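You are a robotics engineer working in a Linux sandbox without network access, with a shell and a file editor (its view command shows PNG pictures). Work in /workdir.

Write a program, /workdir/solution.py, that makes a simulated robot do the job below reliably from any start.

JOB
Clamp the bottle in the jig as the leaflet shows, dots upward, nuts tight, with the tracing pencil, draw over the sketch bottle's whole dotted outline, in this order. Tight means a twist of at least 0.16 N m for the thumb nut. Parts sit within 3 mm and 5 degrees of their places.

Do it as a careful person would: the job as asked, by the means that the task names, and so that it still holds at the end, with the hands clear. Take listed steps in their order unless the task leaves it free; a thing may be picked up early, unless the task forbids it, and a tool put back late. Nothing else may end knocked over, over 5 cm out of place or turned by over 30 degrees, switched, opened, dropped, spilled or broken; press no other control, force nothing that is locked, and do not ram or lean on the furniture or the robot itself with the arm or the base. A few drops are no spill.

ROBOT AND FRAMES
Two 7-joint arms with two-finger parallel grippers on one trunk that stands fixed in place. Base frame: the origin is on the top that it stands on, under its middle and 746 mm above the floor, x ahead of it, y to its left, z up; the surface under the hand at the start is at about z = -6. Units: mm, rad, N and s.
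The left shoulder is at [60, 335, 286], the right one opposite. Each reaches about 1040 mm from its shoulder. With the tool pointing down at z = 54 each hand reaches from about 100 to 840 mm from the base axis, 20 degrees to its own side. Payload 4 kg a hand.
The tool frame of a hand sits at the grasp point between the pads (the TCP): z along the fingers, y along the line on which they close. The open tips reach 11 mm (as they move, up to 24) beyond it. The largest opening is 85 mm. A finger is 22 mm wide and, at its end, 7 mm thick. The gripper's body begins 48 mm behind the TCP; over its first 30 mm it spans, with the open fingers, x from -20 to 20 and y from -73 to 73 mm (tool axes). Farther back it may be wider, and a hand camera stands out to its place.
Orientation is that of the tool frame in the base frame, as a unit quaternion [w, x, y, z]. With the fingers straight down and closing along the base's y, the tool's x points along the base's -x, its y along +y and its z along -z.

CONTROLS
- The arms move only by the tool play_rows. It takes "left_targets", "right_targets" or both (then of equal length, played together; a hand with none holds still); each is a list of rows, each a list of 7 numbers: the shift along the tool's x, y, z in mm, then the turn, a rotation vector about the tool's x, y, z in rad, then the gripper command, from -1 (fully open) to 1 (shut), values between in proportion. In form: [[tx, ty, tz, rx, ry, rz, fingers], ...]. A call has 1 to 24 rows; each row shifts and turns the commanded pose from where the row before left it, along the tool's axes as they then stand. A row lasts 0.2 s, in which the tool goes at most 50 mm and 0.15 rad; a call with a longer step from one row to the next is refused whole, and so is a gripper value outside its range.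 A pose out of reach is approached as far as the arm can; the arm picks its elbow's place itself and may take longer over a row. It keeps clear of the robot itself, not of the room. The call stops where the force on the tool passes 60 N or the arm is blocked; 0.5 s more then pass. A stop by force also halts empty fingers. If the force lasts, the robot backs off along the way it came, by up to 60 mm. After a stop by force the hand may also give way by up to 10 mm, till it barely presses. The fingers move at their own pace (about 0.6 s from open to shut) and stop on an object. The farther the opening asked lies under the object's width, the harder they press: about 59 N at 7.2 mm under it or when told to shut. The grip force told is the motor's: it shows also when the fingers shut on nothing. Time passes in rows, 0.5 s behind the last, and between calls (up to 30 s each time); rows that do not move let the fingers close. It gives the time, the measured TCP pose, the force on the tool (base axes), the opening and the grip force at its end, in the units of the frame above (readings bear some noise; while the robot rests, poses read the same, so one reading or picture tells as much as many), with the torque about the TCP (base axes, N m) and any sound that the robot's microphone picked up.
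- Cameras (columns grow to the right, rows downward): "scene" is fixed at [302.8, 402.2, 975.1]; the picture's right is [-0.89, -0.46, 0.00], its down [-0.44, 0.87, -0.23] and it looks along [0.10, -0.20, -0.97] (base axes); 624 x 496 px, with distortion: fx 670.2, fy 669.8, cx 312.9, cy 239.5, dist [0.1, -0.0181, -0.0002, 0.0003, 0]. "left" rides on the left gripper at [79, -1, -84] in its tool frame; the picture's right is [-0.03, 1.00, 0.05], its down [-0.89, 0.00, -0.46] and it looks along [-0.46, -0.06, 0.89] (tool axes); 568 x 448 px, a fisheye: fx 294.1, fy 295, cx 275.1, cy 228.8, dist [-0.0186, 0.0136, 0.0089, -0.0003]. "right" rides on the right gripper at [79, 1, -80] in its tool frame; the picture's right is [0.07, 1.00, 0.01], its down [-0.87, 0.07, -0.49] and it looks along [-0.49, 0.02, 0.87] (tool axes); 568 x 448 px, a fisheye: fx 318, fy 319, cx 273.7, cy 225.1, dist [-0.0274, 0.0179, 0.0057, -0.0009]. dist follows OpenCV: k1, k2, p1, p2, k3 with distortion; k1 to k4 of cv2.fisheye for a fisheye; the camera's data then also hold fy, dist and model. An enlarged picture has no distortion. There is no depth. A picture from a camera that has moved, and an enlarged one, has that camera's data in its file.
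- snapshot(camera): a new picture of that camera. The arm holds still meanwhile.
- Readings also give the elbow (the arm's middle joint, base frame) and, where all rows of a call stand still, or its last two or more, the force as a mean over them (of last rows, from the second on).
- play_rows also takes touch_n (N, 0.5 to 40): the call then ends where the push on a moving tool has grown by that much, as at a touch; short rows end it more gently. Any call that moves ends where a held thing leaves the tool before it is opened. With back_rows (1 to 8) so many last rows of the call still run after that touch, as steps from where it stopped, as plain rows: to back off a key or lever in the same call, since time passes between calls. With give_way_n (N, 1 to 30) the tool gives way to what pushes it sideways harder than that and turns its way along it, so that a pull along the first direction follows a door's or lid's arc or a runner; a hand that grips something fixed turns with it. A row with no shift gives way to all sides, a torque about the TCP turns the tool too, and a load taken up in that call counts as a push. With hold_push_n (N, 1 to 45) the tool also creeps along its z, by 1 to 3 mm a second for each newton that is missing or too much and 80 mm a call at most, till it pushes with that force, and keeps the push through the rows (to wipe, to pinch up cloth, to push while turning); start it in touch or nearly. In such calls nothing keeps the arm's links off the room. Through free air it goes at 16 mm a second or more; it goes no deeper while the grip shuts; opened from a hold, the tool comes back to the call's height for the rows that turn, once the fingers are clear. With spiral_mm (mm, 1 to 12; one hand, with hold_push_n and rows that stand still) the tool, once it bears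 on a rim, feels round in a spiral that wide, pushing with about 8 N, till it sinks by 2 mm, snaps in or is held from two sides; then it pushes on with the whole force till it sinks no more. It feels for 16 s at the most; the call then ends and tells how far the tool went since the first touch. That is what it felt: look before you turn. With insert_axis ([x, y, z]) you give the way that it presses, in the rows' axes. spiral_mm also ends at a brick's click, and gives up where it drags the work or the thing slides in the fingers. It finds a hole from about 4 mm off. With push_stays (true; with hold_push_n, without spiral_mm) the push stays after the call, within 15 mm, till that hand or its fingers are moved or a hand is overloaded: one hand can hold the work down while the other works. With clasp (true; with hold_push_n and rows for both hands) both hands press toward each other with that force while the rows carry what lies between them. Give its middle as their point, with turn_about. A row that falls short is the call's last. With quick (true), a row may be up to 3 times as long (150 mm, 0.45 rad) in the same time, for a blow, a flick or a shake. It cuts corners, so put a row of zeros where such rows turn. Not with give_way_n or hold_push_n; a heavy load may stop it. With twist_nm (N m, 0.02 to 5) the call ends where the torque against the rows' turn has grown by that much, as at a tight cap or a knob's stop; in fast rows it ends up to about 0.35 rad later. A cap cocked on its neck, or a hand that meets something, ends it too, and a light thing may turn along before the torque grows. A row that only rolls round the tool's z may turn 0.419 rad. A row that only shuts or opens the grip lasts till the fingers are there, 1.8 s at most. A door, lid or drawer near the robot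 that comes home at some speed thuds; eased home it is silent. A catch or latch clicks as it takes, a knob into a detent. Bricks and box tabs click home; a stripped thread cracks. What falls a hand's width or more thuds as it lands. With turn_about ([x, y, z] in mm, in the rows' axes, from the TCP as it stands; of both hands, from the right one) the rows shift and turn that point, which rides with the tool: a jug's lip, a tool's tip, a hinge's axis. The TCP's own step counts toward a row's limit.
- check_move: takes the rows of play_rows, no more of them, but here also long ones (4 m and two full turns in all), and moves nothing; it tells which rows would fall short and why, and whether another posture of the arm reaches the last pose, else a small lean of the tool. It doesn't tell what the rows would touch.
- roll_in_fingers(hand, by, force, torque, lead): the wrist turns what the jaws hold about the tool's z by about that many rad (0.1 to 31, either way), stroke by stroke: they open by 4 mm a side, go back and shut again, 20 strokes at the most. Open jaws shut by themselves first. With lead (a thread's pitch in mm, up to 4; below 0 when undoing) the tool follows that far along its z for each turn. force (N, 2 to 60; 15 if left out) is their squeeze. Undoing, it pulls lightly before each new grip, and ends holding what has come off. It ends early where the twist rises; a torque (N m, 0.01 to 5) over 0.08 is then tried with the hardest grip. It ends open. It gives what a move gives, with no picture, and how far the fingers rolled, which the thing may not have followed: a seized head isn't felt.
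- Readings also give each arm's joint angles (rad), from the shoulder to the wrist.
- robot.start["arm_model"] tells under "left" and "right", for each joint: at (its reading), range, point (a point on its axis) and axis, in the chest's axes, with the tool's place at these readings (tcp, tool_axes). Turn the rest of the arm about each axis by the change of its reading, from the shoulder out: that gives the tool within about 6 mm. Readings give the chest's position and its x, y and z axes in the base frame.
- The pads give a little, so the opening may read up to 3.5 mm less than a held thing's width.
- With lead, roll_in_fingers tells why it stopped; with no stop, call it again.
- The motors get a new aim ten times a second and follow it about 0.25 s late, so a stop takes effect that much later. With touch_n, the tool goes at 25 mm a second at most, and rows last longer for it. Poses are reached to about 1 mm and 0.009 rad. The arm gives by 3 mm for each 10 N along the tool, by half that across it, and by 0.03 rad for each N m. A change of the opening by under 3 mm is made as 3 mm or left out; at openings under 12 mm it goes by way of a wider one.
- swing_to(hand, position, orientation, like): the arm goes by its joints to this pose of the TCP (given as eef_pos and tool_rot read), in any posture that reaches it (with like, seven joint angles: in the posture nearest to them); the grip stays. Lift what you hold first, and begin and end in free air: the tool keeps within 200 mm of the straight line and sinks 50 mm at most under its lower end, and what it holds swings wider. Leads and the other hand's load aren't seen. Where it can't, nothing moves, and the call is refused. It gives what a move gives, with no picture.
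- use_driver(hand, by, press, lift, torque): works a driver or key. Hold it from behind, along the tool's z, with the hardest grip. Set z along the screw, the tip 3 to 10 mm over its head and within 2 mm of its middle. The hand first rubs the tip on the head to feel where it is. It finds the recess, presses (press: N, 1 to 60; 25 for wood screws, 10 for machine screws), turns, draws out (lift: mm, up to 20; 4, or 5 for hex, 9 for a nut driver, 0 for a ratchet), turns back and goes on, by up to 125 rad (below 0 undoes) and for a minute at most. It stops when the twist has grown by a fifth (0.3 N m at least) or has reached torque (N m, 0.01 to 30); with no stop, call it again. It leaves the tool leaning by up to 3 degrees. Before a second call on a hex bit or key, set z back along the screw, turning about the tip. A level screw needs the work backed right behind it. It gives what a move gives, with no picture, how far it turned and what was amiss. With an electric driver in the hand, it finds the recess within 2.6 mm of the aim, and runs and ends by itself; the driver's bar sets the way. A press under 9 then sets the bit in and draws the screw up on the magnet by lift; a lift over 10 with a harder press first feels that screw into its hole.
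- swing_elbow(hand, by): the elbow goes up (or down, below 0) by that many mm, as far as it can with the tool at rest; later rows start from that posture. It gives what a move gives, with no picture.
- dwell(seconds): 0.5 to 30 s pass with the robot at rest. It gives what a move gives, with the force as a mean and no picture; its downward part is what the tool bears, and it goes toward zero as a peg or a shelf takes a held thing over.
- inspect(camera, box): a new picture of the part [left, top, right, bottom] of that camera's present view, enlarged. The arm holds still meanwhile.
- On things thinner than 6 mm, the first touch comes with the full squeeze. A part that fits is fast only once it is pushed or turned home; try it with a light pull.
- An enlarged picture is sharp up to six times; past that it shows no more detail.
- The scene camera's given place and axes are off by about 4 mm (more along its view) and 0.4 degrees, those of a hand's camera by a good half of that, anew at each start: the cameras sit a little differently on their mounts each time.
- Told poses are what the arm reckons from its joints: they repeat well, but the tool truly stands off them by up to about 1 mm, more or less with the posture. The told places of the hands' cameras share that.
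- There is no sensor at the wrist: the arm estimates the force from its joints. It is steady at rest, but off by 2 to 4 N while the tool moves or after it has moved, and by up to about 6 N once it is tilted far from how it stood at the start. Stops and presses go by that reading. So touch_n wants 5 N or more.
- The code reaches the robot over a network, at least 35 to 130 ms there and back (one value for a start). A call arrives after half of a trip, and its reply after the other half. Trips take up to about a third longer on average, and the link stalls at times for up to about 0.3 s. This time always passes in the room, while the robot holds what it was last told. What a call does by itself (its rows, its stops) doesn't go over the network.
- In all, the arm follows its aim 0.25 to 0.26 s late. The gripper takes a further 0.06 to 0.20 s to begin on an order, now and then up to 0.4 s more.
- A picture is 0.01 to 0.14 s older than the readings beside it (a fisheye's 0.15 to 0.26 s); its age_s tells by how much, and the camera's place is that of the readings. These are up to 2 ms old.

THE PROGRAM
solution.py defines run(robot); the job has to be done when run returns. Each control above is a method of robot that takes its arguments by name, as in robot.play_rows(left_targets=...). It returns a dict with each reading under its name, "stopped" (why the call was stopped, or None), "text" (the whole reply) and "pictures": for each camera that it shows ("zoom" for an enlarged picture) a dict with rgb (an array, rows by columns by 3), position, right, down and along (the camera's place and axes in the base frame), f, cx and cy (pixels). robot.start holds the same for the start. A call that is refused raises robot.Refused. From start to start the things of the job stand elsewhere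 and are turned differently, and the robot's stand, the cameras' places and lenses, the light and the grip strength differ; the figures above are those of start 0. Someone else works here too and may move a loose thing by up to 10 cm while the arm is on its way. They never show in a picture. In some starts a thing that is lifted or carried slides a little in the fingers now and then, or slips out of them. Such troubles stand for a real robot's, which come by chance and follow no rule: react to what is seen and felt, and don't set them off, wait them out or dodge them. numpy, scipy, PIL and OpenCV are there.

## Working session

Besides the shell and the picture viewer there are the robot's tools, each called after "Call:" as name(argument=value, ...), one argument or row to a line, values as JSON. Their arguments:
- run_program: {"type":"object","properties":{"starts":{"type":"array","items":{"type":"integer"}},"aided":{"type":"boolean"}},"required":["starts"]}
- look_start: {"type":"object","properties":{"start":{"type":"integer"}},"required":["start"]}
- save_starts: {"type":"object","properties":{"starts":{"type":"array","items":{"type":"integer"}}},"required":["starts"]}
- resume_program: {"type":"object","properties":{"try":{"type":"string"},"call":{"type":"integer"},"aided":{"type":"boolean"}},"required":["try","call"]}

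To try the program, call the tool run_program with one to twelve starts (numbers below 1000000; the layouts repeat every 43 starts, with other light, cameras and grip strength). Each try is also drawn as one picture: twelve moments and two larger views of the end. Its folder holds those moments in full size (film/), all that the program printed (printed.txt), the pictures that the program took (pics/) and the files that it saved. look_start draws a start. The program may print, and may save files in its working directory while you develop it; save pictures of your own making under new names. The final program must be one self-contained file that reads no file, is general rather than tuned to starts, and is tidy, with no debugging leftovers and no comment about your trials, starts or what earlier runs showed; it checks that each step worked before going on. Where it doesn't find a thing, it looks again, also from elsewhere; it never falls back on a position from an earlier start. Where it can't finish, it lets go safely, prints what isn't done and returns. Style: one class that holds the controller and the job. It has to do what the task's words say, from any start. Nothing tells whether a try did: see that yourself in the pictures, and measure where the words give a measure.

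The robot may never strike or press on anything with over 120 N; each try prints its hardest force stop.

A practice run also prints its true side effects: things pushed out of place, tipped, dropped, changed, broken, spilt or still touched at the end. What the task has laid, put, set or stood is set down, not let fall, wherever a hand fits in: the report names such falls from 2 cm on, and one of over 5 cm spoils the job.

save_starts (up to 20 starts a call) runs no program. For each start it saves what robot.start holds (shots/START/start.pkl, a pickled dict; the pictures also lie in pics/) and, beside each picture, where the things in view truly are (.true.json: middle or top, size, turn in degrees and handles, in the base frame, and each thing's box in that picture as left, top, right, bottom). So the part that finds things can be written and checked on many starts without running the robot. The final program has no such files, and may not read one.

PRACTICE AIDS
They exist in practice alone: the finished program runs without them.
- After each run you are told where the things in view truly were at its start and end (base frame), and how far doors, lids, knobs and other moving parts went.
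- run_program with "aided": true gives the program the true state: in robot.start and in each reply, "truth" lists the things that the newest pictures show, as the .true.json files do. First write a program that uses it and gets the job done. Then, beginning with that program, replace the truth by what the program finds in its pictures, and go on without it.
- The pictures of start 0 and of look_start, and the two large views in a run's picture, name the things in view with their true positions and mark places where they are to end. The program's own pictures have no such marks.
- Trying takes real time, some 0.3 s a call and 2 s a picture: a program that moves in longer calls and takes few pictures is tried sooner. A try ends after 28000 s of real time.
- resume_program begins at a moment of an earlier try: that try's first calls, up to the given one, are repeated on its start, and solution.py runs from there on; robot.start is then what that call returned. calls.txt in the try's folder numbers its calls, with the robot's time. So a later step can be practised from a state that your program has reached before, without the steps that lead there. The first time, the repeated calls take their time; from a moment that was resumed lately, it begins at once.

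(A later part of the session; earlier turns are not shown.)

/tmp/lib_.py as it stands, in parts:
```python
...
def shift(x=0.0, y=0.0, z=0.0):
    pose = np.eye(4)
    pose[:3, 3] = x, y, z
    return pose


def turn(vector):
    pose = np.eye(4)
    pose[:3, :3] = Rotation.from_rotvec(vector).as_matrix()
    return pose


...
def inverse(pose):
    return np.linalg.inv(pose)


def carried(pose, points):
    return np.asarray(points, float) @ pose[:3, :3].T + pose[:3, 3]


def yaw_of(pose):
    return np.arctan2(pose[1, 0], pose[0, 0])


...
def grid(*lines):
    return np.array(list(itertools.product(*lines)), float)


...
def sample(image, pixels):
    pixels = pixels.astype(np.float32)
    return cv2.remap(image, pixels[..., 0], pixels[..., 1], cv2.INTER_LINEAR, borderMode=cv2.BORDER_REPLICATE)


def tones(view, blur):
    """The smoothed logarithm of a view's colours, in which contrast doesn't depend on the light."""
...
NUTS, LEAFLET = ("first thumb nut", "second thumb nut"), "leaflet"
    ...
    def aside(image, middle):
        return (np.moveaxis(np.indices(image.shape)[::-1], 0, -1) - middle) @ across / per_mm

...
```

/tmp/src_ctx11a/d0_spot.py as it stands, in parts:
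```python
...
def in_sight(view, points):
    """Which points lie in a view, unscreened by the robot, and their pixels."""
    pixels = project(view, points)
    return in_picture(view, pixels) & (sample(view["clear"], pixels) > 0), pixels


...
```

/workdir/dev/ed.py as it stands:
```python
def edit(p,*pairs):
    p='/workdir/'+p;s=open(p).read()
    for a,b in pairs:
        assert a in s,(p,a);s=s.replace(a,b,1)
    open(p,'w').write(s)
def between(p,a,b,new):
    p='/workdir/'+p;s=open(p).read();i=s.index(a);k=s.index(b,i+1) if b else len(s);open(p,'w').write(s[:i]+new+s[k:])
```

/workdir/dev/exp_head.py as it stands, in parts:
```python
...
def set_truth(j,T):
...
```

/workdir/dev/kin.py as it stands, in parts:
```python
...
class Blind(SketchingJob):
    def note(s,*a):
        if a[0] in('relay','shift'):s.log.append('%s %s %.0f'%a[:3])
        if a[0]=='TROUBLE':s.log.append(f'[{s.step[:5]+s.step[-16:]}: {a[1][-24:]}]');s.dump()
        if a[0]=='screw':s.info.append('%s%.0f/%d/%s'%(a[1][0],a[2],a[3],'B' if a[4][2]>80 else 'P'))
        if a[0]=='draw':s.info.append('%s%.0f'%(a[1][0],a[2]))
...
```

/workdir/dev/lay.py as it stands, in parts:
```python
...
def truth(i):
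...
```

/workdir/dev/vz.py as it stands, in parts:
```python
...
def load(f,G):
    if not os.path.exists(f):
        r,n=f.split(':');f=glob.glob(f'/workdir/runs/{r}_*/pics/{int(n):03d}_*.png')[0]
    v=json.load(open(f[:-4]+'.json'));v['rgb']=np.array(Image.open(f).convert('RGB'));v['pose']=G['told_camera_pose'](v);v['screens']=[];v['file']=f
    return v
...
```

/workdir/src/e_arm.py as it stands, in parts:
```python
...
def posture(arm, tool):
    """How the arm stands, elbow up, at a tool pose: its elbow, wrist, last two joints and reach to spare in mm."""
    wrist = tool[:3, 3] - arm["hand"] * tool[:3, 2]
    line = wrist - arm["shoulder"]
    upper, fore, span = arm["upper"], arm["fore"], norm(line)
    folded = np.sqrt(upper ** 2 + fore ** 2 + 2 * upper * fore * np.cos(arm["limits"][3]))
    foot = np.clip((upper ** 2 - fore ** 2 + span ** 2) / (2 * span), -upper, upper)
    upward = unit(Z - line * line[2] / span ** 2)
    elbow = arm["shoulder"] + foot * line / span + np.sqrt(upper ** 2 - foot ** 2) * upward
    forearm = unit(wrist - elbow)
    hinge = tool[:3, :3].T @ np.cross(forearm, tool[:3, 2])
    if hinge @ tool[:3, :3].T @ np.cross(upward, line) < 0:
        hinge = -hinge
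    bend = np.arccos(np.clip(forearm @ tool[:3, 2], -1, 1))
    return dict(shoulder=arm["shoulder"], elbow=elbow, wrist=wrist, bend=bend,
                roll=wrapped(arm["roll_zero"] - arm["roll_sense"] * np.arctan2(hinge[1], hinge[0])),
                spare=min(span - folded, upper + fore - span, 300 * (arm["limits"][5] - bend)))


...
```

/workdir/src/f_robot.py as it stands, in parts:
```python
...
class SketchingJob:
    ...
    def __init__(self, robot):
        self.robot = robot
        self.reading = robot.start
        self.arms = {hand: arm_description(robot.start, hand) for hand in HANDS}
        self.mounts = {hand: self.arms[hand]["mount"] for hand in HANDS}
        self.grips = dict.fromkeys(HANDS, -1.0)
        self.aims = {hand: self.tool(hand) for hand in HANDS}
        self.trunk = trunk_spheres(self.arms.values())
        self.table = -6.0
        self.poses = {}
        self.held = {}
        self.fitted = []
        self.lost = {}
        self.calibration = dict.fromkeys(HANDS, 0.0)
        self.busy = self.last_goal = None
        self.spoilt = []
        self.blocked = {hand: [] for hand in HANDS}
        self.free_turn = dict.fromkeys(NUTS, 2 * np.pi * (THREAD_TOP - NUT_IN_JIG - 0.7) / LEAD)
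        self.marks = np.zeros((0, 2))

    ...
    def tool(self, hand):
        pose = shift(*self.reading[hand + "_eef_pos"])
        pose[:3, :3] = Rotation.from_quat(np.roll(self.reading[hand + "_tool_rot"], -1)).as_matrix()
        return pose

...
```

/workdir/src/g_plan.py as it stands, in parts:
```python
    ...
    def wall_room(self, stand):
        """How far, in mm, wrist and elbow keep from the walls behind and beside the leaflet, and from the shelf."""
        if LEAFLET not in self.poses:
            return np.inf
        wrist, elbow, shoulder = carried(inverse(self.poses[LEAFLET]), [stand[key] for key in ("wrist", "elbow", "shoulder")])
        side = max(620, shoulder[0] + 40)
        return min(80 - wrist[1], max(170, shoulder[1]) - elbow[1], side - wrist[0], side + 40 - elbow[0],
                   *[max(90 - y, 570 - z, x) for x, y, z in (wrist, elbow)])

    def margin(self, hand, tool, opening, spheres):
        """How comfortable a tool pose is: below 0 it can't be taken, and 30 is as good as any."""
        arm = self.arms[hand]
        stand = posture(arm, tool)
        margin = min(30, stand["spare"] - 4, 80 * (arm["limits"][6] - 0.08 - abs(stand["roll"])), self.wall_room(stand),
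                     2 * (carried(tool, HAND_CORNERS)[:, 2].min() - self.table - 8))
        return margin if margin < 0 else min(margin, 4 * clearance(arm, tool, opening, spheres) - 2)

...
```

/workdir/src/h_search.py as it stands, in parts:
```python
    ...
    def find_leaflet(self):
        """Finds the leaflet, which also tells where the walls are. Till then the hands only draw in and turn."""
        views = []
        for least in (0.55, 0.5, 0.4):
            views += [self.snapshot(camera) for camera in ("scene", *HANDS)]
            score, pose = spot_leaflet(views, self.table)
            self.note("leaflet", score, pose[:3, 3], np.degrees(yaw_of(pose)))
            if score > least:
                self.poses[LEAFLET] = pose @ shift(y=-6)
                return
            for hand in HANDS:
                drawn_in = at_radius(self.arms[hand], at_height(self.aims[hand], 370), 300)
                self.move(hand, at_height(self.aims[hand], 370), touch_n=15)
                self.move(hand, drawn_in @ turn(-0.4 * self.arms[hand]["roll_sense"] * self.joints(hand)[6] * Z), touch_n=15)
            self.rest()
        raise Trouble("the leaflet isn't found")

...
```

```bash
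cd /workdir/dev; export OMP_NUM_THREADS=1; cp -r ../src /tmp/src_ctx12a; cat offplan.py; cat kin.py; cat why.py; python3 - <<'E'
from offplan import *
import pickle
R=pickle.load(open('room_frames.pkl','rb'))
print(type(R),len(R), [i for i in range(43) if i not in R])
ext={}
for i in R:
    for u in lay.truth(i):
        ext.setdefault(u['name'],[]).append(carried(inverse(R[i]),u['centre']))
for n,p in ext.items():
    p=np.array(p);print(n,len(p),p.min(0).round(),p.max(0).round())
E
```

```text
import sys,pickle,time;sys.path.insert(0,'/workdir/dev')
from vz import *
G=lib();globals().update(G)
np.set_printoptions(precision=2,suppress=True,linewidth=200)
import lay
exec(open('/workdir/dev/exp_head.py').read().split('import lay')[1])
class Fake:
    def __init__(s,i):s.start=pickle.load(open(f'/workdir/shots/{i}/start.pkl','rb'))
def job(i):
    j=SketchingJob(Fake(i));j.reading=dict(j.reading);set_truth(j,lay.truth(i));return j
def load_job(f):
    st=pickle.load(open('/workdir/runs/'+f,'rb'));j=SketchingJob.__new__(SketchingJob);R=Fake(0);R.start=st.pop('start');st.pop('x');vars(j).update(st);j.robot=R;j.note=print;return j
def put(j,h,T):
    j.aims[h]=T;p=posture(j.arms[h],T);j.reading[h+'_eef_pos']=T[:3,3];j.reading[h+'_tool_rot']=np.roll(Rotation.from_matrix(T[:3,:3]).as_quat(),1)
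    j.reading[h+'_elbow']=p['elbow'];j.reading[h+'_joint angles']=[0]*6+[p['roll']]
if __name__=='__main__':
  for i in map(int,sys.argv[1:]) if sys.argv[1:] else range(43):
    t=time.time();j=job(i);out=[]
    for h in HANDS:
        H=j.choose_home(h);out.append('stay' if H is j.aims[h] else '%4.1f'%yaw_of(H));put(j,h,H)
    for n in(BELLY_CHOCK,NECK_CHOCK,BOTTLE,BAR,*NUTS,PENCIL):
        if n not in j.poses:out.append('   ???  ');continue
        p=j.plan(n,j.poses[n],*j.seats(n))
        if 'hand' not in p:out.append('  NONE  ');j.poses[n]=j.seats(n)[0][0]
        else:
            out.append('%s%3.0f/%.1f'%(p['hand'][0].upper() if p['gape']>10 else p['hand'][0],p['merit'],np.arccos(min(1,-p['grip'][2,2]))));j.poses[n]=p['place'];j.busy=p['hand']
        j.fitted.append(n)
    print('%2d'%i,*out,'%.0fs'%(time.time()-t))
from offplan import *
import traceback
from scipy.spatial import HalfspaceIntersection
from scipy.optimize import linprog
@lru_cache(None)
def hand_points(o):
    P=[]
    for k,F in enumerate(hand_solids(o)):
        c=linprog([0,0,0,-1],A_ub=np.c_[F[:,:3],np.ones(len(F))],b_ub=-F[:,3],bounds=(None,None)).x[:3];V=HalfspaceIntersection(F,c).intersections
        if k in(7,11):V=np.vstack([circle(z*Z,43,12)[:,:3] for z in np.linspace(V[:,2].min(),V[:,2].max(),12)])
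        else:V=np.vstack([V[:,None]*t+V[None]*(1-t) for t in(.25,.5,1)]).reshape(-1,3)
        P.append(V)
    P=np.unique(np.vstack(P).round(),axis=0);return P
def true_gap(j,h,T):
    o=other(h);P=carried(j.tool(o),hand_points(round(j.opening(o))));Q=carried(T,hand_points(round(j.opening(h))))
    d,k=cKDTree(P).query(Q);i=d.argmin();return round(d[i]),j.step[:5],traceback.extract_stack()[-6].name,str(hand_points(round(j.opening(h)))[i].astype(int)),str(hand_points(round(j.opening(o)))[k[i]].astype(int))
class Kin:
    """kinematic stand-in"""
    class Refused(Exception):pass
    def __init__(s,i):s.start=pickle.load(open(f'/workdir/shots/{i}/start.pkl','rb'));s.r={k:v for k,v in s.start.items() if k!='pictures'};s.r['stopped']=None;s.t=0;s.true=(99,);s.worst=(99,None)
    def play_rows(s,left_targets=None,right_targets=None,**kw):
        h='left' if left_targets else 'right';rows=left_targets or right_targets;j=s.j;T=j.aims[h];s.t+=.5+.2*len(rows)
        for r in rows:
            assert norm(np.array(r[:3]))<50.01 and norm(np.array(r[3:6]))<.1501
            T=T@shift(*r[:3])@turn(r[3:6]);p=posture(j.arms[h],T)
            if p['spare']<0 or abs(p['roll'])>j.arms[h]['limits'][6]:j.log.append('REACH(%s %s)'%(j.step[:5]+j.step[-16:],'far' if p['spare']<0 else 'roll'))
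            c=clearance(j.arms[h],T,j.opening(h),np.vstack([j.trunk,j.other_arm(h)]))
            if c<0:s.true=min(s.true,true_gap(j,h,T))
            if c<s.worst[0]:s.worst=(round(c),j.step[:12],'trunk' if clearance(j.arms[h],T,j.opening(h),j.trunk)==c else 'arm','>'.join(f.name for f in traceback.extract_stack()[-7:-3]))
        s.r=dict(s.r);s.r[h+'_eef_pos']=T[:3,3];s.r[h+'_tool_rot']=np.roll(Rotation.from_matrix(T[:3,:3]).as_quat(),1);s.r[h+'_elbow']=p['elbow'];s.r[h+'_joint angles']=[0]*6+[p['roll']]
        o=(1-r[6])*42.5;near=[j.held[h][0]] if h in j.held else [n for n,P in j.poses.items() if 'grips' in SHAPES[n] and min(norm((P@g)[:3,3]-T[:3,3]) for _,g,_ in SHAPES[n]['grips']+turning_grips(n,P))<8]
        s.r[h+'_opening']=max([o]+[40 if n==JIG else np.ptp(carried(j.held[h][1] if h in j.held else inverse(T)@j.poses[n],SHAPES[n]['skin'])[:,1]) for n in near]);return s.r
    def dwell(s,seconds):s.t+=seconds;return s.r
    def check_move(s,**k):return {'text':'ok'}
    def swing_elbow(s,hand,by):
        s.r=dict(s.r);s.r[hand+'_elbow']=posture(s.j.arms[hand],s.j.tool(hand))['elbow'];return s.r
class Blind(SketchingJob):
    def note(s,*a):
        if a[0] in('relay','shift'):s.log.append('%s %s %.0f'%a[:3])
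        if a[0]=='TROUBLE':s.log.append(f'[{s.step[:5]+s.step[-16:]}: {a[1][-24:]}]');s.dump()
        if a[0]=='screw':s.info.append('%s%.0f/%d/%s'%(a[1][0],a[2],a[3],'B' if a[4][2]>80 else 'P'))
        if a[0]=='draw':s.info.append('%s%.0f'%(a[1][0],a[2]))
    def sight(s,*a,**k):return True
    def fit_in_hand(s,h,l=0):pass
    def survey(s):[s.unwind(h) for h in HANDS]
    def search(s,n):s.lost.pop(n)
    def nut_height(s,h,n):return 0
    def tighten(s,h,n,a):s.move(h,s.poses[JIG]@a[-1])
    def trace_outline(s,h,*a):
        for p in DRAWING_BOUNDS[:4]:s.move(h,s.tip_to(h,np.subtract(p,[0,0,60.5])))
    def align_bottle(s,*a):
        s.poses[BOTTLE]=s.poses[JIG]@shift(z=60.5);s.look_down_on(carried(s.poses[BOTTLE],(25,0,26)));s.turn_bottle(1,.09)
    def holding(s,h,H):s.last=h,s.poses[JIG]@H[0][1];return super().holding(h,H)
    def press_on(s,h,g):
        s.move(h,g)
        if 'trac' in s.step:s.info.append('PRESS')
        return True
    def grip_bottle(s,h,g,w):s.move(h,g);return True
    def dump(s):
        if sum(l[0]=='[' for l in s.log)==1:pickle.dump({k:v for k,v in vars(s).items() if k!='robot'},open(s.file,'wb'))
    def travel(s,h,g,**k):s.last=h,g;s.info+=['PAST']*len(k);super().travel(h,g,**k)
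def one(a):
    i,seed=a;t=time.time();R=Kin(i);j=R.j=Blind(R);j.reading=R.r;j.log=[];j.info=[];set_truth(j,lay.truth(i));rng=np.random.default_rng(seed*100+i)
    if LEAFLET not in j.poses:j.poses[LEAFLET]=LEAF17
    if seed:
        for n in rng.permutation([JIG,JIG,BELLY_CHOCK,NECK_CHOCK,BAR,*NUTS,BOTTLE,PENCIL])[:3]:
            grp={BOTTLE:[BOTTLE,REST],PENCIL:[PENCIL,PENCIL_BLOCK]}.get(n,[n])
            if any(g not in j.poses for g in grp):continue
            for _ in range(30):
                D=shift(*unit(rng.normal(size=2))*rng.uniform(30,100));S=j.kit_spheres(grp);S=S[S[:,2]<150]
                P=np.vstack([carried(D@j.poses[g],SHAPES[g]['skin']) for g in grp])
                if (cKDTree(P[:,:2]).query(S[:,:2])[0]-S[:,3]).min()>15 and norm(j.poses[JIG][:2,3]-(D@j.poses[n])[:2,3])>110*(n!=JIG):
                    for g in grp:j.poses[g]=D@j.poses[g]
                    break
    j.file=f'/tmp/fail{i}_{seed}.pkl'
    for n in KIT:
        if n not in j.poses:j.poses[n]=flat_pose(*j.free_spots(n)[-1],j.table,0)@stances(n,0)[0][0];j.move_record(n,j.poses[n])
    if seed>=100:
        n=KIT[1+(i+seed)%6];S=[s for s,_ in stances(n,1)[::2]];F=j.free_spots(n);k=rng.integers(len(S));j.log.append(f'upset {n} {k}')
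        j.poses[n]=flat_pose(*F[rng.integers(len(F))],j.table,rng.uniform(0,7))@S[k]
    for j.step,step in j.steps():
        if j.attempt(step):j.log.append('FAIL');break
    log=[l+'*%d'%j.log.count(l)*(j.log.count(l)>1) for l in dict.fromkeys(j.log)]
    return f'{i}/{seed} sim {R.t:.0f} cpu {time.time()-t:.0f} {" ".join(j.info)} true {R.true if R.true[0]<8 else R.true[0]} worst {R.worst if R.worst[0]<-20 or R.worst[0]<0 and R.worst[2]=="trunk" else R.worst[0]} '+' '.join(log[:4]+log[4:][-1:]),bool(log) or R.worst[0]<3
LEAF17=pickle.load(open('/workdir/dev/leaf17.pkl','rb'))
if __name__=='__main__':
    from multiprocessing import Pool
    seed=int(sys.argv[1]);ids=list(map(int,sys.argv[2:]))
    with Pool(2) as p:
        for s,bad in p.imap(one,[(i,seed) for i in ids or range(43)]):
            if 1:print(s,flush=True)
from kin import *
def rooms(j,hand,tool,alone=True):
    arm,kit=j.arms[hand],j.kit_spheres();nb=j.other_arm(hand)[:1 if alone else None];name,ih=j.held.get(hand,(None,None));st=posture(arm,tool)
    return np.array([clearance(arm,tool,j.opening(hand),kit),solid_clearance(SHAPES[name]['solids'],tool@ih,np.vstack([kit,nb])) if name else 80,25+j.wall_room(st),spheres_gap(arm_spheres(arm,tool,st['elbow']),nb)-8,10*st['spare'],500*(arm['limits'][6]-abs(st['roll']))]).round()
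class Why(Blind):
    def route(s,h,g,alone=False,**k):
        t=time.time();w=super().route(h,g,alone,**k)
        if not w and not k:print('NOWAY',h,'alone' if alone else 'both','start',rooms(s,h,s.aims[h],alone),'goal',rooms(s,h,g,alone),g[:3,3],'%.1fs'%(time.time()-t))
        return w
    def dump(s):pass
def blind(f,cls=Why):
    st=pickle.load(open('/workdir/runs/'+f,'rb'));R=Kin(0);R.start=st.pop('start');st.pop('x');j=R.j=cls.__new__(cls);vars(j).update(st);j.robot=R
    R.r=dict(j.reading);R.r['stopped']=None;j.log=[];j.info=[];j.step='x';vars(j).setdefault('blocked',{h:[] for h in HANDS});vars(j).setdefault('marks',np.zeros((0,2)));vars(j).setdefault('free_turn',dict.fromkeys(NUTS,34.6));return j
if __name__=='__main__':
    j=blind('039_start276/trouble1.pkl');print(j.attempt(lambda:j.turn_bottle(1,.06),2),j.log,j.robot.worst)
    j=blind('039_start294/trouble1.pkl');print(j.attempt(lambda:j.mount(BOTTLE),2),j.log,j.robot.worst)
def failed(f,cls=Why):
    i=int(f.split('fail')[1].split('_')[0]);R=Kin(i);j=R.j=cls.__new__(cls);vars(j).update(pickle.load(open(f,'rb')));j.robot=R;R.r=dict(j.reading);return j
<class 'dict'> 43 []
jig base 43 [-117. -483.   49.] [ 162. -226.   50.]
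belly chock 43 [-308. -540.   14.] [340. -72.  15.]
neck chock 43 [-337. -518.   19.] [ 377. -150.   20.]
sketch bottle 43 [ 240. -424.   38.] [ 474. -137.   39.]
clamp bar 43 [-334. -537.   11.] [ 402. -136.   12.]
thumb nut 86 [-337. -521.    6.] [ 176. -109.    7.]
tracing pencil 43 [  81. -348.   67.] [334. -70.  68.]
sketching leaflet 42 [ -2.  -5. 125.] [  1.   9. 143.]
pencil block 42 [  81. -348.   22.] [ 334. -144.   23.]
bottle rest 41 [ 243. -415.   16.] [ 470. -129.   17.]
acrylic tub 15 [370. 130.  35.] [583. 216.  40.]
sketching brush holder 12 [551.  28.  69.] [756. 164.  78.]
art brush 46 [563.  10. 115.] [777. 183. 137.]
```

```bash
cd /workdir; cat src/d0_spot.py | head -75; grep -n "def in_work_area" -A6 src/*.py; sed -n 1,75p src/b_shapes.py
```

```text
# ---------------------------------------------------------------- spotting things on the table
# Pictures are laid onto level planes at several heights. A pattern is a set of points, each of which
# counts one channel of the plane at its height; it is slid over a square of the table.

def in_sight(view, points):
    """Which points lie in a view, unscreened by the robot, and their pixels."""
    pixels = project(view, points)
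    return in_picture(view, pixels) & (sample(view["clear"], pixels) > 0), pixels


def clear_pixels(view, spheres):
    """The part of a picture in which neither the spheres nor the camera's own hand show."""
    eye, clear = view["pose"][:3, 3], cv2.erode((view["rgb"].max(-1) > 0).astype(np.uint8), np.ones((5, 5)))
    corners = unit(grid(*[(-1, 0, 1)] * 3))
    for sphere in spheres[unit(spheres[:, :3] - eye) @ view["pose"][:3, 2] > 0.1 + spheres[:, 3] / norm(spheres[:, :3] - eye)]:
        cv2.fillConvexPoly(clear, cv2.convexHull(project(view, sphere[:3] + sphere[3] * corners).astype(np.int32)), 0)
    return clear


def slide(patterns, channels, middle, reach, step, count):
    """The best few places of the patterns within reach of a middle, as scores and poses.

    A pattern is a pose, its points there and their channels' numbers; channels gives these for a plane's points.
    """
    size = 2 * int(reach / step) + 1
    border = int(max(np.abs(points[:, :2]).max() for _, points, _ in patterns) / step) + 2
    line = step * np.arange(-border - size // 2, border + size // 2 + 1)
    plane = np.stack(np.meshgrid(line, line, 0, indexing="ij"), -1)[:, :, 0] + middle
    layer = lru_cache(maxsize=None)(lambda height: channels(plane + height * step * Z))
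    best, winner = np.full((size, size), -np.inf, np.float32), np.zeros((size, size), int)
    for index, (_, points, numbers) in enumerate(patterns):
        cells = (points / step).round().astype(int) + [border, border, 0]
        score = np.zeros((size, size), np.float32)
        for (x, y, height), number in zip(cells.tolist(), numbers):
            score += layer(height)[number, x:x + size, y:y + size]
        score /= len(cells)
        winner[score > best] = index
        best = np.maximum(best, score)
    peaks = np.argwhere(best == ndimage.maximum_filter(best, 13))
    peaks = peaks[np.argsort(-best[tuple(peaks.T)])[:count]]
    return [(float(best[x, y]), shift(*plane[x + border, y + border]) @ patterns[winner[x, y]][0]) for x, y in peaks]


def leaflet_patterns():
    """Points on a leaflet of each size and turn: dark ones on its drawings and before its foot, and blank ones."""
    columns, gaps = np.array([-0.36, -0.123, 0.114, 0.351]), (-0.48, -0.243, -0.005, 0.233, 0.475)
    across = [u + offset for u in columns for offset in (-0.05, 0, 0.05)]
    dark = [(u, s) for u in across for s in (0.63, 0.17 if u < 0 else 0.235, -0.035)]
    dark += [(side * u, s) for side in (-1, 1) for u in (0.54, 0.58) for s in (0.01, 0.05, 0.1)]
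    blank = [(u, s) for u in gaps for s in (0.2, 0.35, 0.66, 0.78)] + [(u, s) for u in columns for s in (0.52, 0.8)]
    blank += [(u, 0.04) for u in np.linspace(-0.45, 0.45, 8)]
    points = np.array([(u, 0.32 * s, 0.632 * s) if s > 0 else (u, s, 0) for u, s in dark + blank])
    return [(turn(yaw * Z), carried(turn(yaw * Z), width * points), [0] * len(dark) + [1] * len(blank))
            for width in (400, 423, 446) for yaw in np.arange(120) * np.pi / 60]


def spot_leaflet(views, table):
    """The score and pose of what looks most like the leaflet in the views."""
    def channels(points):
        total, weight = 0, 1e-6
        for view in views:
            seen, pixels = in_sight(view, points)
            blue = sample(tones(view, 2.0), pixels)[..., 2]
            darkness = ((ndimage.maximum_filter(blue * seen, 11) - blue) / 0.4).clip(0, 1)
            total, weight = total + seen * (2 * darkness - 1), weight + seen
        return np.float32([total / weight, -total / weight])

    return slide(leaflet_patterns(), channels, (150, 0, table), 750, 8.0, 1)[0]


def edge_channels(view, points):
    """How clear an edge a view shows at the points of a plane, in each of eight directions."""
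    seen, pixels = in_sight(view, points)
src/b_shapes.py:227:def in_work_area(points):
src/b_shapes.py-228-    """Which points in the leaflet's frame lie before it or beside it."""
src/b_shapes.py-229-    return points[..., 1] < 130 * (np.abs(points[..., 0]) > 230)
src/b_shapes.py-230-
src/b_shapes.py-231-
src/b_shapes.py-232-def gripped(shape, width, tips, spins=2, offsets=(0,), rolls=(0,), leans=(0, 0.15, -0.15, 0.3, -0.3, 0.45, -0.45)):
src/b_shapes.py-233-    """A shape with the ways to take it: its width between the pads, and the height of the finger tips on it.


# ---------------------------------------------------------------- shapes of the kit and of the hand
# A shape has sampled edges, round surfaces whose silhouette depends on the eye, and convex solids.
# Its frame lies under its middle, with x along its length.

JIG, BELLY_CHOCK, NECK_CHOCK, BAR = "jig base", "belly chock", "neck chock", "clamp bar"
BOTTLE, REST, PENCIL, PENCIL_BLOCK = "sketch bottle", "bottle rest", "tracing pencil", "pencil block"
NUTS, LEAFLET = ("first thumb nut", "second thumb nut"), "leaflet"
NUT_SIDES = dict(zip(NUTS, (1, -1)))
KIT = (JIG, BOTTLE, PENCIL, BAR, NECK_CHOCK, BELLY_CHOCK, *NUTS)
ROUND = (*NUTS, PENCIL, PENCIL_BLOCK)
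HOLDERS = {BOTTLE: REST, PENCIL: PENCIL_BLOCK}
# The ranges of log(red / green), log(green / blue) and log(brightness / the table's brightness).
TINTS = {
    JIG: [(-0.2, 0.25), (-0.2, 0.3), (-1.4, -0.05)],
    BOTTLE: [(-0.15, 0.27), (-0.15, 0.3), (-0.05, 1.2)],
    PENCIL: [(-3.0, -0.25), (-0.5, 0.6), (-1.4, 0.5)],
    BAR: [(0.5, 2.5), (-0.7, 1.2), (-0.45, 1.0)],
    NECK_CHOCK: [(0.15, 0.72), (0.0, 0.8), (-1.5, -0.15)],
    BELLY_CHOCK: [(0.08, 0.52), (0.17, 0.8), (-0.45, 0.8)],
    PENCIL_BLOCK: [(-0.1, 0.65), (0.1, 1.2), (-0.7, 0.8)],
    **dict.fromkeys(NUTS, [(0.0, 0.62), (0.45, 3.0), (-0.7, 0.9)]),
}

HOLE_OFFSET = 37.0
PLATE_END, PLATE_SIDE, PLATE_TOP, PEG_TOP, STUD_TOP = 115.0, 60.0, 20.0, 42.2, 100.2
PEG_X, STUD_X, STOP_X = 44.0, -65.0, 83.5
NUT_HEIGHT, BLOCK_HEIGHT, PENCIL_IN_BLOCK, BOTTLE_IN_REST = 14.0, 46.0, 12.0, 38.5
BOTTLE_IN_JIG, BAR_IN_JIG, NUT_IN_JIG, THREAD_TOP = 60.5, 60.5, 84.3, 90.5
LEAD, TIGHT, HOLDING_PUSH, PENCIL_PIVOT = 1.0, 0.16, 22.0, 58.0
TUCKED, HANDY = (170.0, 450.0), (380.0, 0.0)
# The bottle's frame lies on its axis, with x toward its bottom and z toward the dots.
BOTTLE_NECK = [(-82.7, 0), (-82.7, 14.1), (-80.7, 14.8), (-76, 14.4), (-50, 14.9)]
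BOTTLE_BODY = [(-50, 14.9), (-47, 17.7), (-42.5, 19.1), (-5, 23.9), (10, 26.2), (20, 26.2), (32, 25.9), (58, 25.9),
               (68, 26.2), (74, 25.9), (78.5, 24.5), (81.5, 19), (82, 14), (82, 0)]
FACETS, FACET_PHASE = 24, 0.34
# Spots in the jig's frame on which a hand may press, and the farthest points that the pencil's tip goes to.
BOTTLE_SPOTS = [(54, 0, 86.3), (75, 0, 86.3), (-28, 0, 81.5)]
PLATE_SPOTS = [(x, y, PLATE_TOP) for x in (92, -18, -96) for y in (-45, 45)]
DRAWING_BOUNDS = [(0, 0, 85), (63, 0, 85), (42, -22, 76), (42, 22, 76), (20, 0, 115)]
PAD_LENGTH, PAD_WIDTH, PAD_THICKNESS = 37.5, 22.0, 7.0
HAND_CORNERS = [(x, side * y, z) for x, y, z in ((102, 17, -76), (20, 70, -66), (-20, 70, -66)) for side in (-1, 1)]


def hull(points):
    return np.unique(ConvexHull(np.asarray(points, float)).equations.round(5), axis=0)


def segment(a, b, spacing=1.5):
    a, b = np.asarray(a, float), np.asarray(b, float)
    count = int(np.clip(norm(b - a) / spacing, 2, 60))
    inset = min(1.5 / norm(b - a), 0.3)
    points = a + np.outer(np.linspace(inset, 1 - inset, count), b - a)
    return np.hstack([points, np.tile(unit(b - a), (count, 1))])


def circle(centre, radius, count):
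    angles = np.linspace(0, 2 * np.pi, count, endpoint=False)
    out = np.outer(np.cos(angles), X) + np.outer(np.sin(angles), Y)
    return np.hstack([centre + radius * out, np.cross(Z, out)])


def prism(profile, near, far, pieces=None, spacing=1.5):
    """A polygon in x and z, drawn out along y; pieces are its convex parts."""
    edges = []
    for (x0, z0), (x1, z1) in zip(profile, profile[1:] + profile[:1]):
        edges += [segment((x0, y, z0), (x1, y, z1), spacing) for y in (near, far)]
        edges.append(segment((x0, near, z0), (x0, far, z0), spacing))
    solids = [hull([(x, y, z) for x, z in piece for y in (near, far)]) for piece in pieces or [profile]]
    return dict(edges=edges, solids=solids)


def block(x0, x1, y0, y1, z0, z1, spacing=1.5):
    return prism([(x0, z0), (x1, z0), (x1, z1), (x0, z1)], y0, y1, spacing=spacing)
```

```bash
cd /workdir; sed -n 222,324p src/b_shapes.py; sed -n '/def set_truth/,/^def [a-r,t-z]/p' dev/exp_head.py | head -30; cat /tmp/kin101.txt | cut -c1-260 | head -14
```

```text
    slices = [segment((x, 0, 0), (x, 145, 290), 5) for x in np.linspace(-232, 232, 20)]
    slices += [segment((x, 145, 290), (x, 215, 0), 5) for x in (-232, 0, 232)]
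    return assemble(dict(edges=[*slices, segment((-232, 145, 290), (232, 145, 290), 5)]))


def in_work_area(points):
    """Which points in the leaflet's frame lie before it or beside it."""
    return points[..., 1] < 130 * (np.abs(points[..., 0]) > 230)


def gripped(shape, width, tips, spins=2, offsets=(0,), rolls=(0,), leans=(0, 0.15, -0.15, 0.3, -0.3, 0.45, -0.45)):
    """A shape with the ways to take it: its width between the pads, and the height of the finger tips on it.

    A grip is a cost, which is least for a plain one, a tool pose in the shape's frame and a width.
    """
    grips = []
    for lean, roll, along, spin in itertools.product(leans, rolls, offsets, range(spins)):
        pose = (turn(roll * X) @ flat_pose(along, 0, tips + 0.4 * PAD_WIDTH * abs(lean), 2 * np.pi * spin / spins)
                @ turn(lean * Y) @ pointing_down(0, 0, tip_reach(width), 0))
        grips.append((40 * np.hypot(lean, roll) + 0.25 * abs(along - offsets[0]), pose, width))
    return dict(shape, width=width, grips=sorted(grips, key=lambda grip: grip[0]))


def nut_shape():
    return assemble(lathe(np.eye(4), [(4, 11.8), (NUT_HEIGHT, 11.8)]), lathe(np.eye(4), [(0, 7), (4, 7)]),
                    rims((NUT_HEIGHT * Z, 11.6, 70), (4 * Z, 11.7, 50), (NUT_HEIGHT * Z, 3.8, 40), (0 * Z, 6.9, 40), (0 * Z, 3.8, 30)),
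                    radius=12.0)


def pinched_round(shape, height):
    return dict(shape, pinches=[(axis, shape["width"], height * Z) for axis in circle(0 * Z, 1, 12)[:6, :3]])


SHAPES = {
    JIG: gripped(jig_shape(), 40, 32, offsets=(97,)),
    BELLY_CHOCK: gripped(notched_block(24, 30, 26.8, 21.7, 8.7, True), 24, 4, offsets=(0, -16, 16)),
    NECK_CHOCK: gripped(notched_block(22, 40, 21.5, 18, 6.8, True), 22, 13, offsets=(0, -16, 16)),
    BAR: gripped(notched_block(22, 24, 21.5, 17, 7.0, False), 22, 15, offsets=(0, -16, 16)),
    BOTTLE: gripped(assemble(*[lathe(turn(np.pi / 2 * Y), part) for part in (BOTTLE_NECK, BOTTLE_BODY)],
                             radius=85.0, vague=0.4), 52, -15, offsets=(12, 0), rolls=(0, -0.2, 0.2, -0.4, 0.4)),
    PENCIL: pinched_round(gripped(pencil_shape(), 17, 44, spins=16, leans=(0, 0.15, -0.15, 0.3, 0.45)), PENCIL_PIVOT),
    **dict.fromkeys(NUTS, pinched_round(gripped(nut_shape(), 24, 3.5, spins=16), 9)),
    PENCIL_BLOCK: pencil_block_shape(),
    REST: rest_shape(),
    LEAFLET: leaflet_shape(),
}


def middle_of(shape):
    return (shape["skin"].min(0) + shape["skin"].max(0)) / 2


def depth_in(shape, points):
    """How deep points in a shape's frame lie in its solids."""
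    return np.max([-(points @ faces[:, :3].T + faces[:, 3]).max(1) for faces in shape["solids"]], 0)


@lru_cache(maxsize=None)
def core(name):
    """Points well inside a thing."""
    skin = SHAPES[name]["skin"]
    points = np.random.default_rng(0).uniform(skin.min(0), skin.max(0), (600, 3))
    return points[depth_in(SHAPES[name], points) > 2.5][:40]


def resting(name, rotation):
    """The pose in which a thing, turned by a rotation vector, rests on the origin."""
    pose = turn(rotation) @ shift(*-middle_of(SHAPES[name]))
    return shift(z=-carried(pose, SHAPES[name]["skin"])[:, 2].min()) @ pose


def stances(name, upset):
    """Poses of a thing over the origin, each with how many turns about the upright look alike.

    Upset 0 is how the thing is laid out, 1 how it may lie flat after a fall, and 2 how it may lean on something.
    """
    is_round = name in ROUND
    alike = 99 if is_round else 1 if name in (JIG, BOTTLE) else 2
    if upset == 0 or name in (JIG, PENCIL_BLOCK):
        return [(shift(z={BOTTLE: BOTTLE_IN_REST, PENCIL: PENCIL_IN_BLOCK}.get(name, 0)), alike)]
    if upset == 1:
        turns = [(0 * X, alike), (np.pi / 2 * Y, 1), (np.pi * X, alike), (np.pi / 2 * X, 1)]
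        turns, heights = {BOTTLE: turns[:1], PENCIL: turns[1:2]}.get(name, turns[:3] if is_round else turns), (0, PLATE_TOP)
    else:
        pitches = np.arange(1, 12) * np.pi / 12 if is_round else np.arange(-3 if name == BOTTLE else 0, 5) * 0.25
        rolls = [0] if is_round or name == BOTTLE else np.arange(16) * np.pi / 8
        turns, heights = [(rotation_vector(turn(a * Y) @ turn(b * X)), 1) for a in pitches for b in rolls], (0, PLATE_TOP, 45)
    return [(shift(z=height) @ resting(name, rotation), count) for rotation, count in turns for height in heights]


def turning_grips(name, pose):
    """Grips on a thing at any pose, leaning so far that the hand can turn it onto another face."""
    floor, grips = carried(pose, SHAPES[name]["skin"])[:, 2].min() + 2.5, []
    for (axis, width, point), side in itertools.product(SHAPES[name].get("pinches", []), (-1, 1)):
        closing, over = side * pose[:3, :3] @ axis, shift(*carried(pose, point))
        if abs(closing[2]) < (0.2 if name == PENCIL else 0.75):
            down = unit(closing * closing[2] - Z)
            over[:3, :3] = np.column_stack([np.cross(closing, down), closing, down])
            for lean in (0, 0.3, -0.3, 0.6, -0.6, 0.8, -0.8, 0.97, -0.97):
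                tool = over @ turn(lean * Y) @ shift(z=9 - tip_reach(width))
                lift = max(0, floor - carried(tool, tip_corners(width))[:, 2].min())
                grips.append((8 + 10 * abs(closing[2]) + 6 * abs(abs(lean) - 0.8), inverse(pose) @ shift(z=lift) @ tool, width))
    return grips
def set_truth(j,T):
    nuts=list(NUTS)
    for t in T:
        n=t['name'];P=true_pose(t)
        if n=='thumb nut':
            if nuts:j.poses[nuts.pop(0)]=P
        elif n=='sketching leaflet':j.poses[LEAFLET]=P@shift(0,-t['size'][1]/2)
        elif n in SHAPES and n!=REST:j.poses[n]=P
    if BOTTLE in j.poses:j.poses[REST]=j.poses[BOTTLE]
    if PENCIL in j.poses:j.poses.setdefault(PENCIL_BLOCK,j.poses[PENCIL]@shift(z=-12))
    j.table=j.poses[JIG][2,3]
def resumed(cls,robot,run):
0/101 sim 306 cpu 52  true 99 worst 3 upset first thumb nut 2 relay first thumb nut 2 [fitti first thumb nut: ar way for the left hand] relay first thumb nut -8 FAIL
1/101 sim 910 cpu 36 l23/9/B r21/9/B r-1 true 15 worst -10 upset sketch bottle 0 relay clamp bar 16 relay clamp bar 30
2/101 sim 930 cpu 36 l4/9/P r18/9/B r-25 true 10 worst -13 upset tracing pencil 0
3/101 sim 824 cpu 26 l19/9/B l23/9/B r-13 true 12 worst -10 upset clamp bar 0
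4/101 sim 826 cpu 39 l23/9/B l23/9/B l13 true 99 worst 1 upset neck chock 1 relay neck chock 15 relay neck chock 27 relay first thumb nut -inf shift jig base 164
5/101 sim 111 cpu 185  true 99 worst 4 upset belly chock 3 relay belly chock 18 relay belly chock 30 relay belly chock -2 FAIL
6/101 sim 908 cpu 249 l14/9/B l14/9/B l14 PAST true 18 worst -2 upset first thumb nut 1 relay first thumb nut -9 relay first thumb nut 3
7/101 sim 838 cpu 54 r17/9/B l17/9/B r-50 PRESS true 99 worst 0 upset sketch bottle 0
8/101 sim 819 cpu 188 r17/9/B l17/9/B r-9 true 13 worst -5 upset tracing pencil 0
9/101 sim 1197 cpu 113 l23/9/B l-27/3/P PAST r10 true (6, 'traci', 'trace_outline', '[ 20 -38 -21]', '[-62 -21 -86]') worst 0 upset clamp bar 3 relay clamp bar 18 relay clamp bar 30 relay clamp bar 21 relay clamp bar 29
10/101 sim 880 cpu 163 r17/9/B l17/9/B r-47 PRESS true 13 worst -2 upset neck chock 3 relay neck chock 4 relay neck chock 18 relay neck chock -8 relay neck chock 10
11/101 sim 916 cpu 491  true 99 worst 22 upset belly chock 2 relay belly chock 3*7 relay belly chock 19 relay belly chock 22*6 FAIL
12/101 sim 316 cpu 73  true 99 worst 6 upset first thumb nut 2 relay first thumb nut 15 relay first thumb nut 30 relay first thumb nut -inf*11 FAIL
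multiprocessing.pool.RemoteTraceback: 
```

```bash
cd /workdir; sed -n 1,75p src/j_draw.py; cat dev/ed.py
```

```text
    # ------------------------------------------------------------ the bottle's dots

    def dots_view(self, hand):
        corners = on_bottle(np.array(list(itertools.product((-3, 64), (-28, 0, 28)))))
        view = self.enlarge(hand, carried(self.poses[BOTTLE], corners), 5)
        if view is None:
            raise Trouble("the bottle is out of sight")
        self.note("skin", view["file"])
        return view

    def study_bottle(self):
        """Measures the bottle in the jig, with its frame turned to the dots; gives their spots, or None if not all show."""
        for _ in range(3):
            self.poses[BOTTLE] = self.poses[JIG] @ shift(z=BOTTLE_IN_JIG)
            hand = self.look_down_on(carried(self.poses[BOTTLE], (25, 0, BELLY_RADIUS)))
            if self.watch(hand, JIG) and self.sight(hand, BOTTLE):
                break
        else:
            raise Trouble("the bottle isn't seen in the jig")
        skin = unrolled(self.dots_view(hand), self.poses[BOTTLE])
        self.keep_skin(skin)
        spots = blue_dots(skin)
        dots = closed_loop(spots) if 5 < len(spots) < 120 else spots[:0]
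        around = dots[:, 1].mean() if len(dots) > 5 else 2 * BELLY_RADIUS
        self.poses[BOTTLE] = self.poses[BOTTLE] @ turn(-around / BELLY_RADIUS * X)
        self.note("bottle", len(dots), self.bottle_offsets()[0].round(1), np.degrees(self.bottle_offsets()[1]).round(1))
        whole = len(dots) > 30 and norm(dots - np.roll(dots, 1, 0)).max() < 10
        return dots - [0, around] if whole else None

    def bottle_offsets(self):
        """How far the bottle lies short of the end stop, and how far its dots are turned from the top."""
        pose = inverse(self.poses[JIG]) @ self.poses[BOTTLE]
        return STOP_X - BOTTLE_BODY[-1][0] - pose[0, 3], rotation_vector(pose)[0]

    def align_bottle(self, short=1.2, askew=0.04):
        """Turns the dots up and slides the bottle to the end stop, unless it lies that well; gives the dots' spots."""
        for _ in range(14):
            dots = self.study_bottle()
            offset, roll = self.bottle_offsets()
            if dots is not None and offset < short and abs(roll) < askew:
                return dots
            short, askew = min(short + 0.3, 2.5), min(askew + 0.01, 0.075)
            self.turn_bottle(offset + 1.2, -roll)
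        raise Trouble("the bottle doesn't lie with its dots upward")

    def turn_bottle(self, slide, roll):
        around, first, options = self.kit_spheres(without=[JIG, *self.fitted]), level(self.poses[BOTTLE]), []
        for hand, (cost, grip, _), most in itertools.product(HANDS, SHAPES[BOTTLE]["grips"], (0.8, 0.4, 0.2)):
            last = first @ shift(x=slide) @ turn(np.clip(roll, -most, most) * X)
            if abs(grip[0, 3] - 12) < 5 and abs((last @ grip)[2, 1]) < 0.42:
                margin = min(self.approach_margin(hand, pose @ grip, 66, around, 60) for pose in (first, last))
                cost += 3 * (hand != self.busy) + 50 * max(0, abs(roll) - most) + 1000 * (margin < 0)
                options.append((margin - cost - self.doubt(hand, first @ grip), hand, first @ grip, last @ grip))
        merit, hand, start, goal = max(options, key=lambda option: option[0])
        if merit < -500:
            raise Trouble("the bottle is out of reach")
        self.set_fingers(hand, 66)
        self.travel(hand, shift(z=60) @ start)
        if self.feel(hand, start) > 3:
            raise Trouble("something is in the way of the bottle")
        self.settle(hand, start)
        self.set_fingers(hand, SHAPES[BOTTLE]["width"] - 3)
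        self.move(hand, goal, 2, 0.04, pressing=True, touch_n=15)
        self.set_fingers(hand, 66)
        self.rise(hand, 60, 10)

    # ------------------------------------------------------------ drawing

    def tip(self, hand):
        """Where the pencil's tip is, in the bottle's frame."""
        return (inverse(self.poses[BOTTLE]) @ self.tool(hand) @ self.held[hand][1])[:3, 3]

    def tip_to(self, hand, point):
        """The tool pose that brings the pencil's tip to a point in the bottle's frame."""
def edit(p,*pairs):
    p='/workdir/'+p;s=open(p).read()
    for a,b in pairs:
        assert a in s,(p,a);s=s.replace(a,b,1)
    open(p,'w').write(s)
def between(p,a,b,new):
    p='/workdir/'+p;s=open(p).read();i=s.index(a);k=s.index(b,i+1) if b else len(s);open(p,'w').write(s[:i]+new+s[k:])
```

```bash
cd /workdir/dev; export OMP_NUM_THREADS=1; python3 - <<'E'
from ed import *
edit('src/d0_spot.py',('''def edge_channels(view, points):''','''def grain_frame(views, frame):
    """A frame on the table, turned so that its x runs along the wood's grain, as the wall behind the table does."""
    def streaks(turned):
        plane = carried(turned, grid(np.arange(-500, 500, 8), np.arange(-560, -60, 2), [0])).reshape(125, -1, 3)
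        total = 0.0
        for view in views:
            seen, pixels = in_sight(view, plane)
            slopes = np.diff(sample(tones(view, 1.0)[..., 1], pixels)).clip(-0.01, 0.01) * seen[:, 1:] * seen[:, :-1]
            total += np.square(ndimage.uniform_filter1d(slopes, 25, axis=0)).sum()
        return total

    return max((frame @ turn(angle * Z) for angle in np.linspace(-0.5, 0.5, 51)), key=streaks)


def edge_channels(view, points):'''))
edit('src/h_search.py',('''                self.poses[LEAFLET] = pose @ shift(y=-6)
''','''                self.poses[LEAFLET], self.room = pose @ shift(y=-6), grain_frame(views, pose @ shift(y=89))
                self.note("room", np.degrees(yaw_of(self.room)))
'''))
edit('src/f_robot.py',('''        self.table = -6.0
''','''        self.table = -6.0
        self.room = None
'''))
edit('src/e_arm.py',('''    """How the arm stands, elbow up, at a tool pose: its elbow, wrist, last two joints and reach to spare in mm."""''',
'''    """How the arm stands, elbow up, at a tool pose: its joints, and in mm its reach to spare and how far the elbow may sway."""'''),
('''    hinge = tool[:3, :3].T @ np.cross(forearm, tool[:3, 2])
    if hinge @ tool[:3, :3].T @ np.cross(upward, line) < 0:
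        hinge = -hinge
''','''    hinge, aside = np.array([np.cross(forearm, tool[:3, 2]), np.cross(upward, line / span)]) @ tool[:3, :3]
    if hinge @ aside < 0:
        hinge = -hinge
'''),
('''wrist=wrist, bend=bend,
''','''wrist=wrist, bend=bend, sway=400 * abs(aside[2]) * max(0, 1.3 - bend),
'''))
between('src/g_plan.py','''        if LEAFLET not in self.poses:
            return np.inf''','''    def margin(''','''        if self.room is None:
            return np.inf
        wrist, elbow, shoulder = carried(inverse(self.room), [stand[key] for key in ("wrist", "elbow", "shoulder")])
        side = max(620, shoulder[0] + 40)
        return min(10 - wrist[1], max(75, shoulder[1]) - elbow[1], side - wrist[0], side + 40 - elbow[0],
                   *[max(front - y, 560 - z, x) for (x, y, z), front in ((wrist, -15), (elbow, -65 - stand["sway"]))])

''')
edit('dev/offplan.py',('set_truth(j,lay.truth(i));return j','set_truth(j,lay.truth(i));j.room=ROOMS[i];return j'),('class Fake:',"ROOMS=pickle.load(open('/workdir/dev/room_frames.pkl','rb'))\nclass Fake:"))
edit('dev/kin.py',('set_truth(j,lay.truth(i));','set_truth(j,lay.truth(i));j.room=ROOMS[i];'))
edit('dev/why.py',("j.step='x';","j.step='x';vars(j).setdefault('room',ROOMS[int(f.split('start')[1].split('/')[0])%43]);"),("j.robot=R;R.r=dict(j.reading);return j","j.robot=R;j.room=ROOMS[i];R.r=dict(j.reading);return j"))
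E
grep -n "def lib" -A8 vz.py; (timeout 560 python3 kin.py 0 29 39 19 4 11 22 33 38 30 25 35 8 10 24 27 40 2>&1 | cut -c1-330)
```

```text
3:def lib(*names):
4-    g={};t=''.join(open(f).read() for f in sorted(glob.glob('/workdir/src/*.py')) if not names or os.path.basename(f)[0] in names)
5-    f=f'/tmp/lib_{"".join(names)}.py';open(f,'w').write(t);exec(compile(t,f,'exec'),g)
6-    return g
7-def load(f,G):
8-    if not os.path.exists(f):
9-        r,n=f.split(':');f=glob.glob(f'/workdir/runs/{r}_*/pics/{int(n):03d}_*.png')[0]
10-    v=json.load(open(f[:-4]+'.json'));v['rgb']=np.array(Image.open(f).convert('RGB'));v['pose']=G['told_camera_pose'](v);v['screens']=[];v['file']=f
11-    return v
29/0 sim 862 cpu 67 l8/9/B l23/9/B r-47 PAST PRESS true 12 worst -11 REACH(findifinding the kit roll)
39/0 sim 952 cpu 85 r4/9/B r24/9/B r-2 PAST true 13 worst -4 
19/0 sim 978 cpu 110 r20/9/B r17/9/B r-7 PAST true 17 worst -10 
4/0 sim 843 cpu 35 l23/9/B l23/9/B r1 true 9 worst -7 relay first thumb nut -inf shift jig base 212
11/0 sim 806 cpu 39 r6/9/B r8/5/B l-47 PRESS true 72 worst (-16, 'tightening t', 'trunk', 'screw>__enter__>holding>move') 
22/0 sim 725 cpu 39 r7/9/B r28/9/B r4 true 99 worst 1 
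33/0 sim 758 cpu 69 l23/9/B l23/9/B r1 true 9 worst -7 
38/0 sim 843 cpu 88 r14/5/B PAST r24/9/B r-41 PRESS true 99 worst 4 
30/0 sim 796 cpu 113 l0/5/P r6/9/B r1 true 14 worst -7 
25/0 sim 841 cpu 46 l16/9/B r18/9/B l-9 true 11 worst -18 
35/0 sim 858 cpu 76 r12/5/B r22/9/B r4 true 11 worst -2 
8/0 sim 795 cpu 27 r23/9/B l23/9/B r-17 true 13 worst -5 
10/0 sim 835 cpu 32 r23/9/B r21/9/B r-42 PRESS true 99 worst 4 
24/0 sim 758 cpu 27 l23/9/B l23/9/B l13 true 99 worst 5 
27/0 sim 778 cpu 65 l23/9/B l8/5/B r1 true 9 worst -7 
40/0 sim 940 cpu 59 r18/9/B l17/9/B r-44 PRESS true 99 worst (-3, 'fitting the ', 'trunk', 'mount>bring_over>feel>move') relay tracing pencil -inf shift jig base 137
```

```bash
ls -t /tmp/kin*.txt | head; for f in $(ls -t /tmp/kin*.txt | head -4); do echo $f; grep -c . $f; grep PRESS $f | cut -c1-70; done; cd /workdir; grep -n "def gripping_holds" -B16 -A22 src/*.py | cut -d- -f3- | cut -c1-170
```

```text
/tmp/kin1.txt
/tmp/kin101.txt
/tmp/kin0.txt
/tmp/kin1.txt
43
7/1 sim 830 cpu 32 r17/9/B l17/9/B r-50 PRESS true 99 worst 0 
10/1 sim 858 cpu 80 r17/9/B l18/9/B r-44 PRESS true 99 worst (-4, 'fit
11/1 sim 822 cpu 61 r17/9/B l12/9/B l-58 PRESS true 15 worst (-9, 'fit
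29/1 sim 836 cpu 60 r16/9/B r21/9/B PAST r-38 PAST PRESS true 10 worst
40/1 sim 931 cpu 141 r17/9/B l12/9/B r-58 PAST PRESS true 99 worst (-9
/tmp/kin101.txt
34
7/101 sim 838 cpu 54 r17/9/B l17/9/B r-50 PRESS true 99 worst 0 upset 
10/101 sim 880 cpu 163 r17/9/B l17/9/B r-47 PRESS true 13 worst -2 ups
/tmp/kin0.txt
43
7/0 sim 795 cpu 27 r17/9/B l17/9/B r-50 PRESS true 99 worst 0 
10/0 sim 793 cpu 54 r23/9/B r21/9/B r-42 PRESS true 99 worst 3 
11/0 sim 776 cpu 37 r17/9/B r5/5/B r-43 PRESS true 10 worst -9 
29/0 sim 830 cpu 51 r10/5/B r21/9/B PAST l-46 PRESS true 11 worst -5 R
40/0 sim 986 cpu 107 r18/9/B l17/9/B r-52 PAST PRESS true 12 worst (-3
               part(-38, 38, box(-43, 43, -160, -78)), part(-62, 0, box(-21, 21, -128, -86)),
               part(40, 102, box(-17, 17, -125, -76)), part(0, 82, box(-46, 46, -180, -136)),
               part(-44, 44, box(-44, 44, -350, -160))])


def pressing_holds(spots):
    """Ways to press on the spots with shut fingers. A hold is a cost, a tool pose in the jig's frame and a width."""
    holds = []
    for spot, lean, toward, spin in itertools.product(spots, (0, 0.4, 0.75, 1.05), np.arange(12) * np.pi / 6, np.arange(4) * np.pi / 2):
        tool = turn(toward * Z) @ turn(lean * Y) @ pointing_down(0, 0, 0, spin)
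        corners = carried(tool, tip_corners(0))
        if (lean or not spin) and spot[1] * tool[1, 2] < 14:
            holds.append((12 * lean ** 2, shift(*spot - corners[corners[:, 2] < corners[:, 2].min() + 1].mean(0)) @ tool, 0))
    return holds


src/b_shapes.py:180:def gripping_holds():
    """Ways to grip the bottle at either end of its outline, with the pads flat on its facets."""
    holds = []
    for x, lean, facet, spin in itertools.product((72, 0, -15), np.arange(0.15, 1.3, 0.15), range(-3, 3), (0, np.pi)):
        roll = (facet + FACET_PHASE) * 2 * np.pi / FACETS
        tool = (shift(x, 0, BOTTLE_IN_JIG) @ turn(roll * X) @ turn(np.sign(x - 30) * lean * Y)
                @ pointing_down(0, 0, tip_reach(2 * BELLY_RADIUS) - 12, spin))
        holds.append((6 * lean ** 2 + 15 * roll ** 2, tool, 2 * np.interp(x, *np.transpose(BOTTLE_BODY))))
    return holds


def pads_shape(front=10.0, tip=9.0, length=35.0, inner=44.8, outer=49.95):
    """The light strips on the open pads that the hand's camera looks at."""
    edges = []
    for y0, y1 in ((inner, outer), (-inner, -outer)):
        edges += [segment((front, y, tip - length), (front, y, tip - 6), 1.0) for y in (y0, y1)]
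        edges += [segment((front, y0, z), (front, y1, z), 0.4) for z in (tip - length, tip)]
    return assemble(dict(edges=edges), vague=0.15)


def pencil_shape(low=34.5, high=73.0, end=110.5, sleeve=8.4, body=3.8, cone=16.0):
    """Its frame lies at its tip, with z along it."""
    return assemble(lathe(np.eye(4), [(0, 0), (0, 0.5), (cone, body), (low, body)], 1.0),
```

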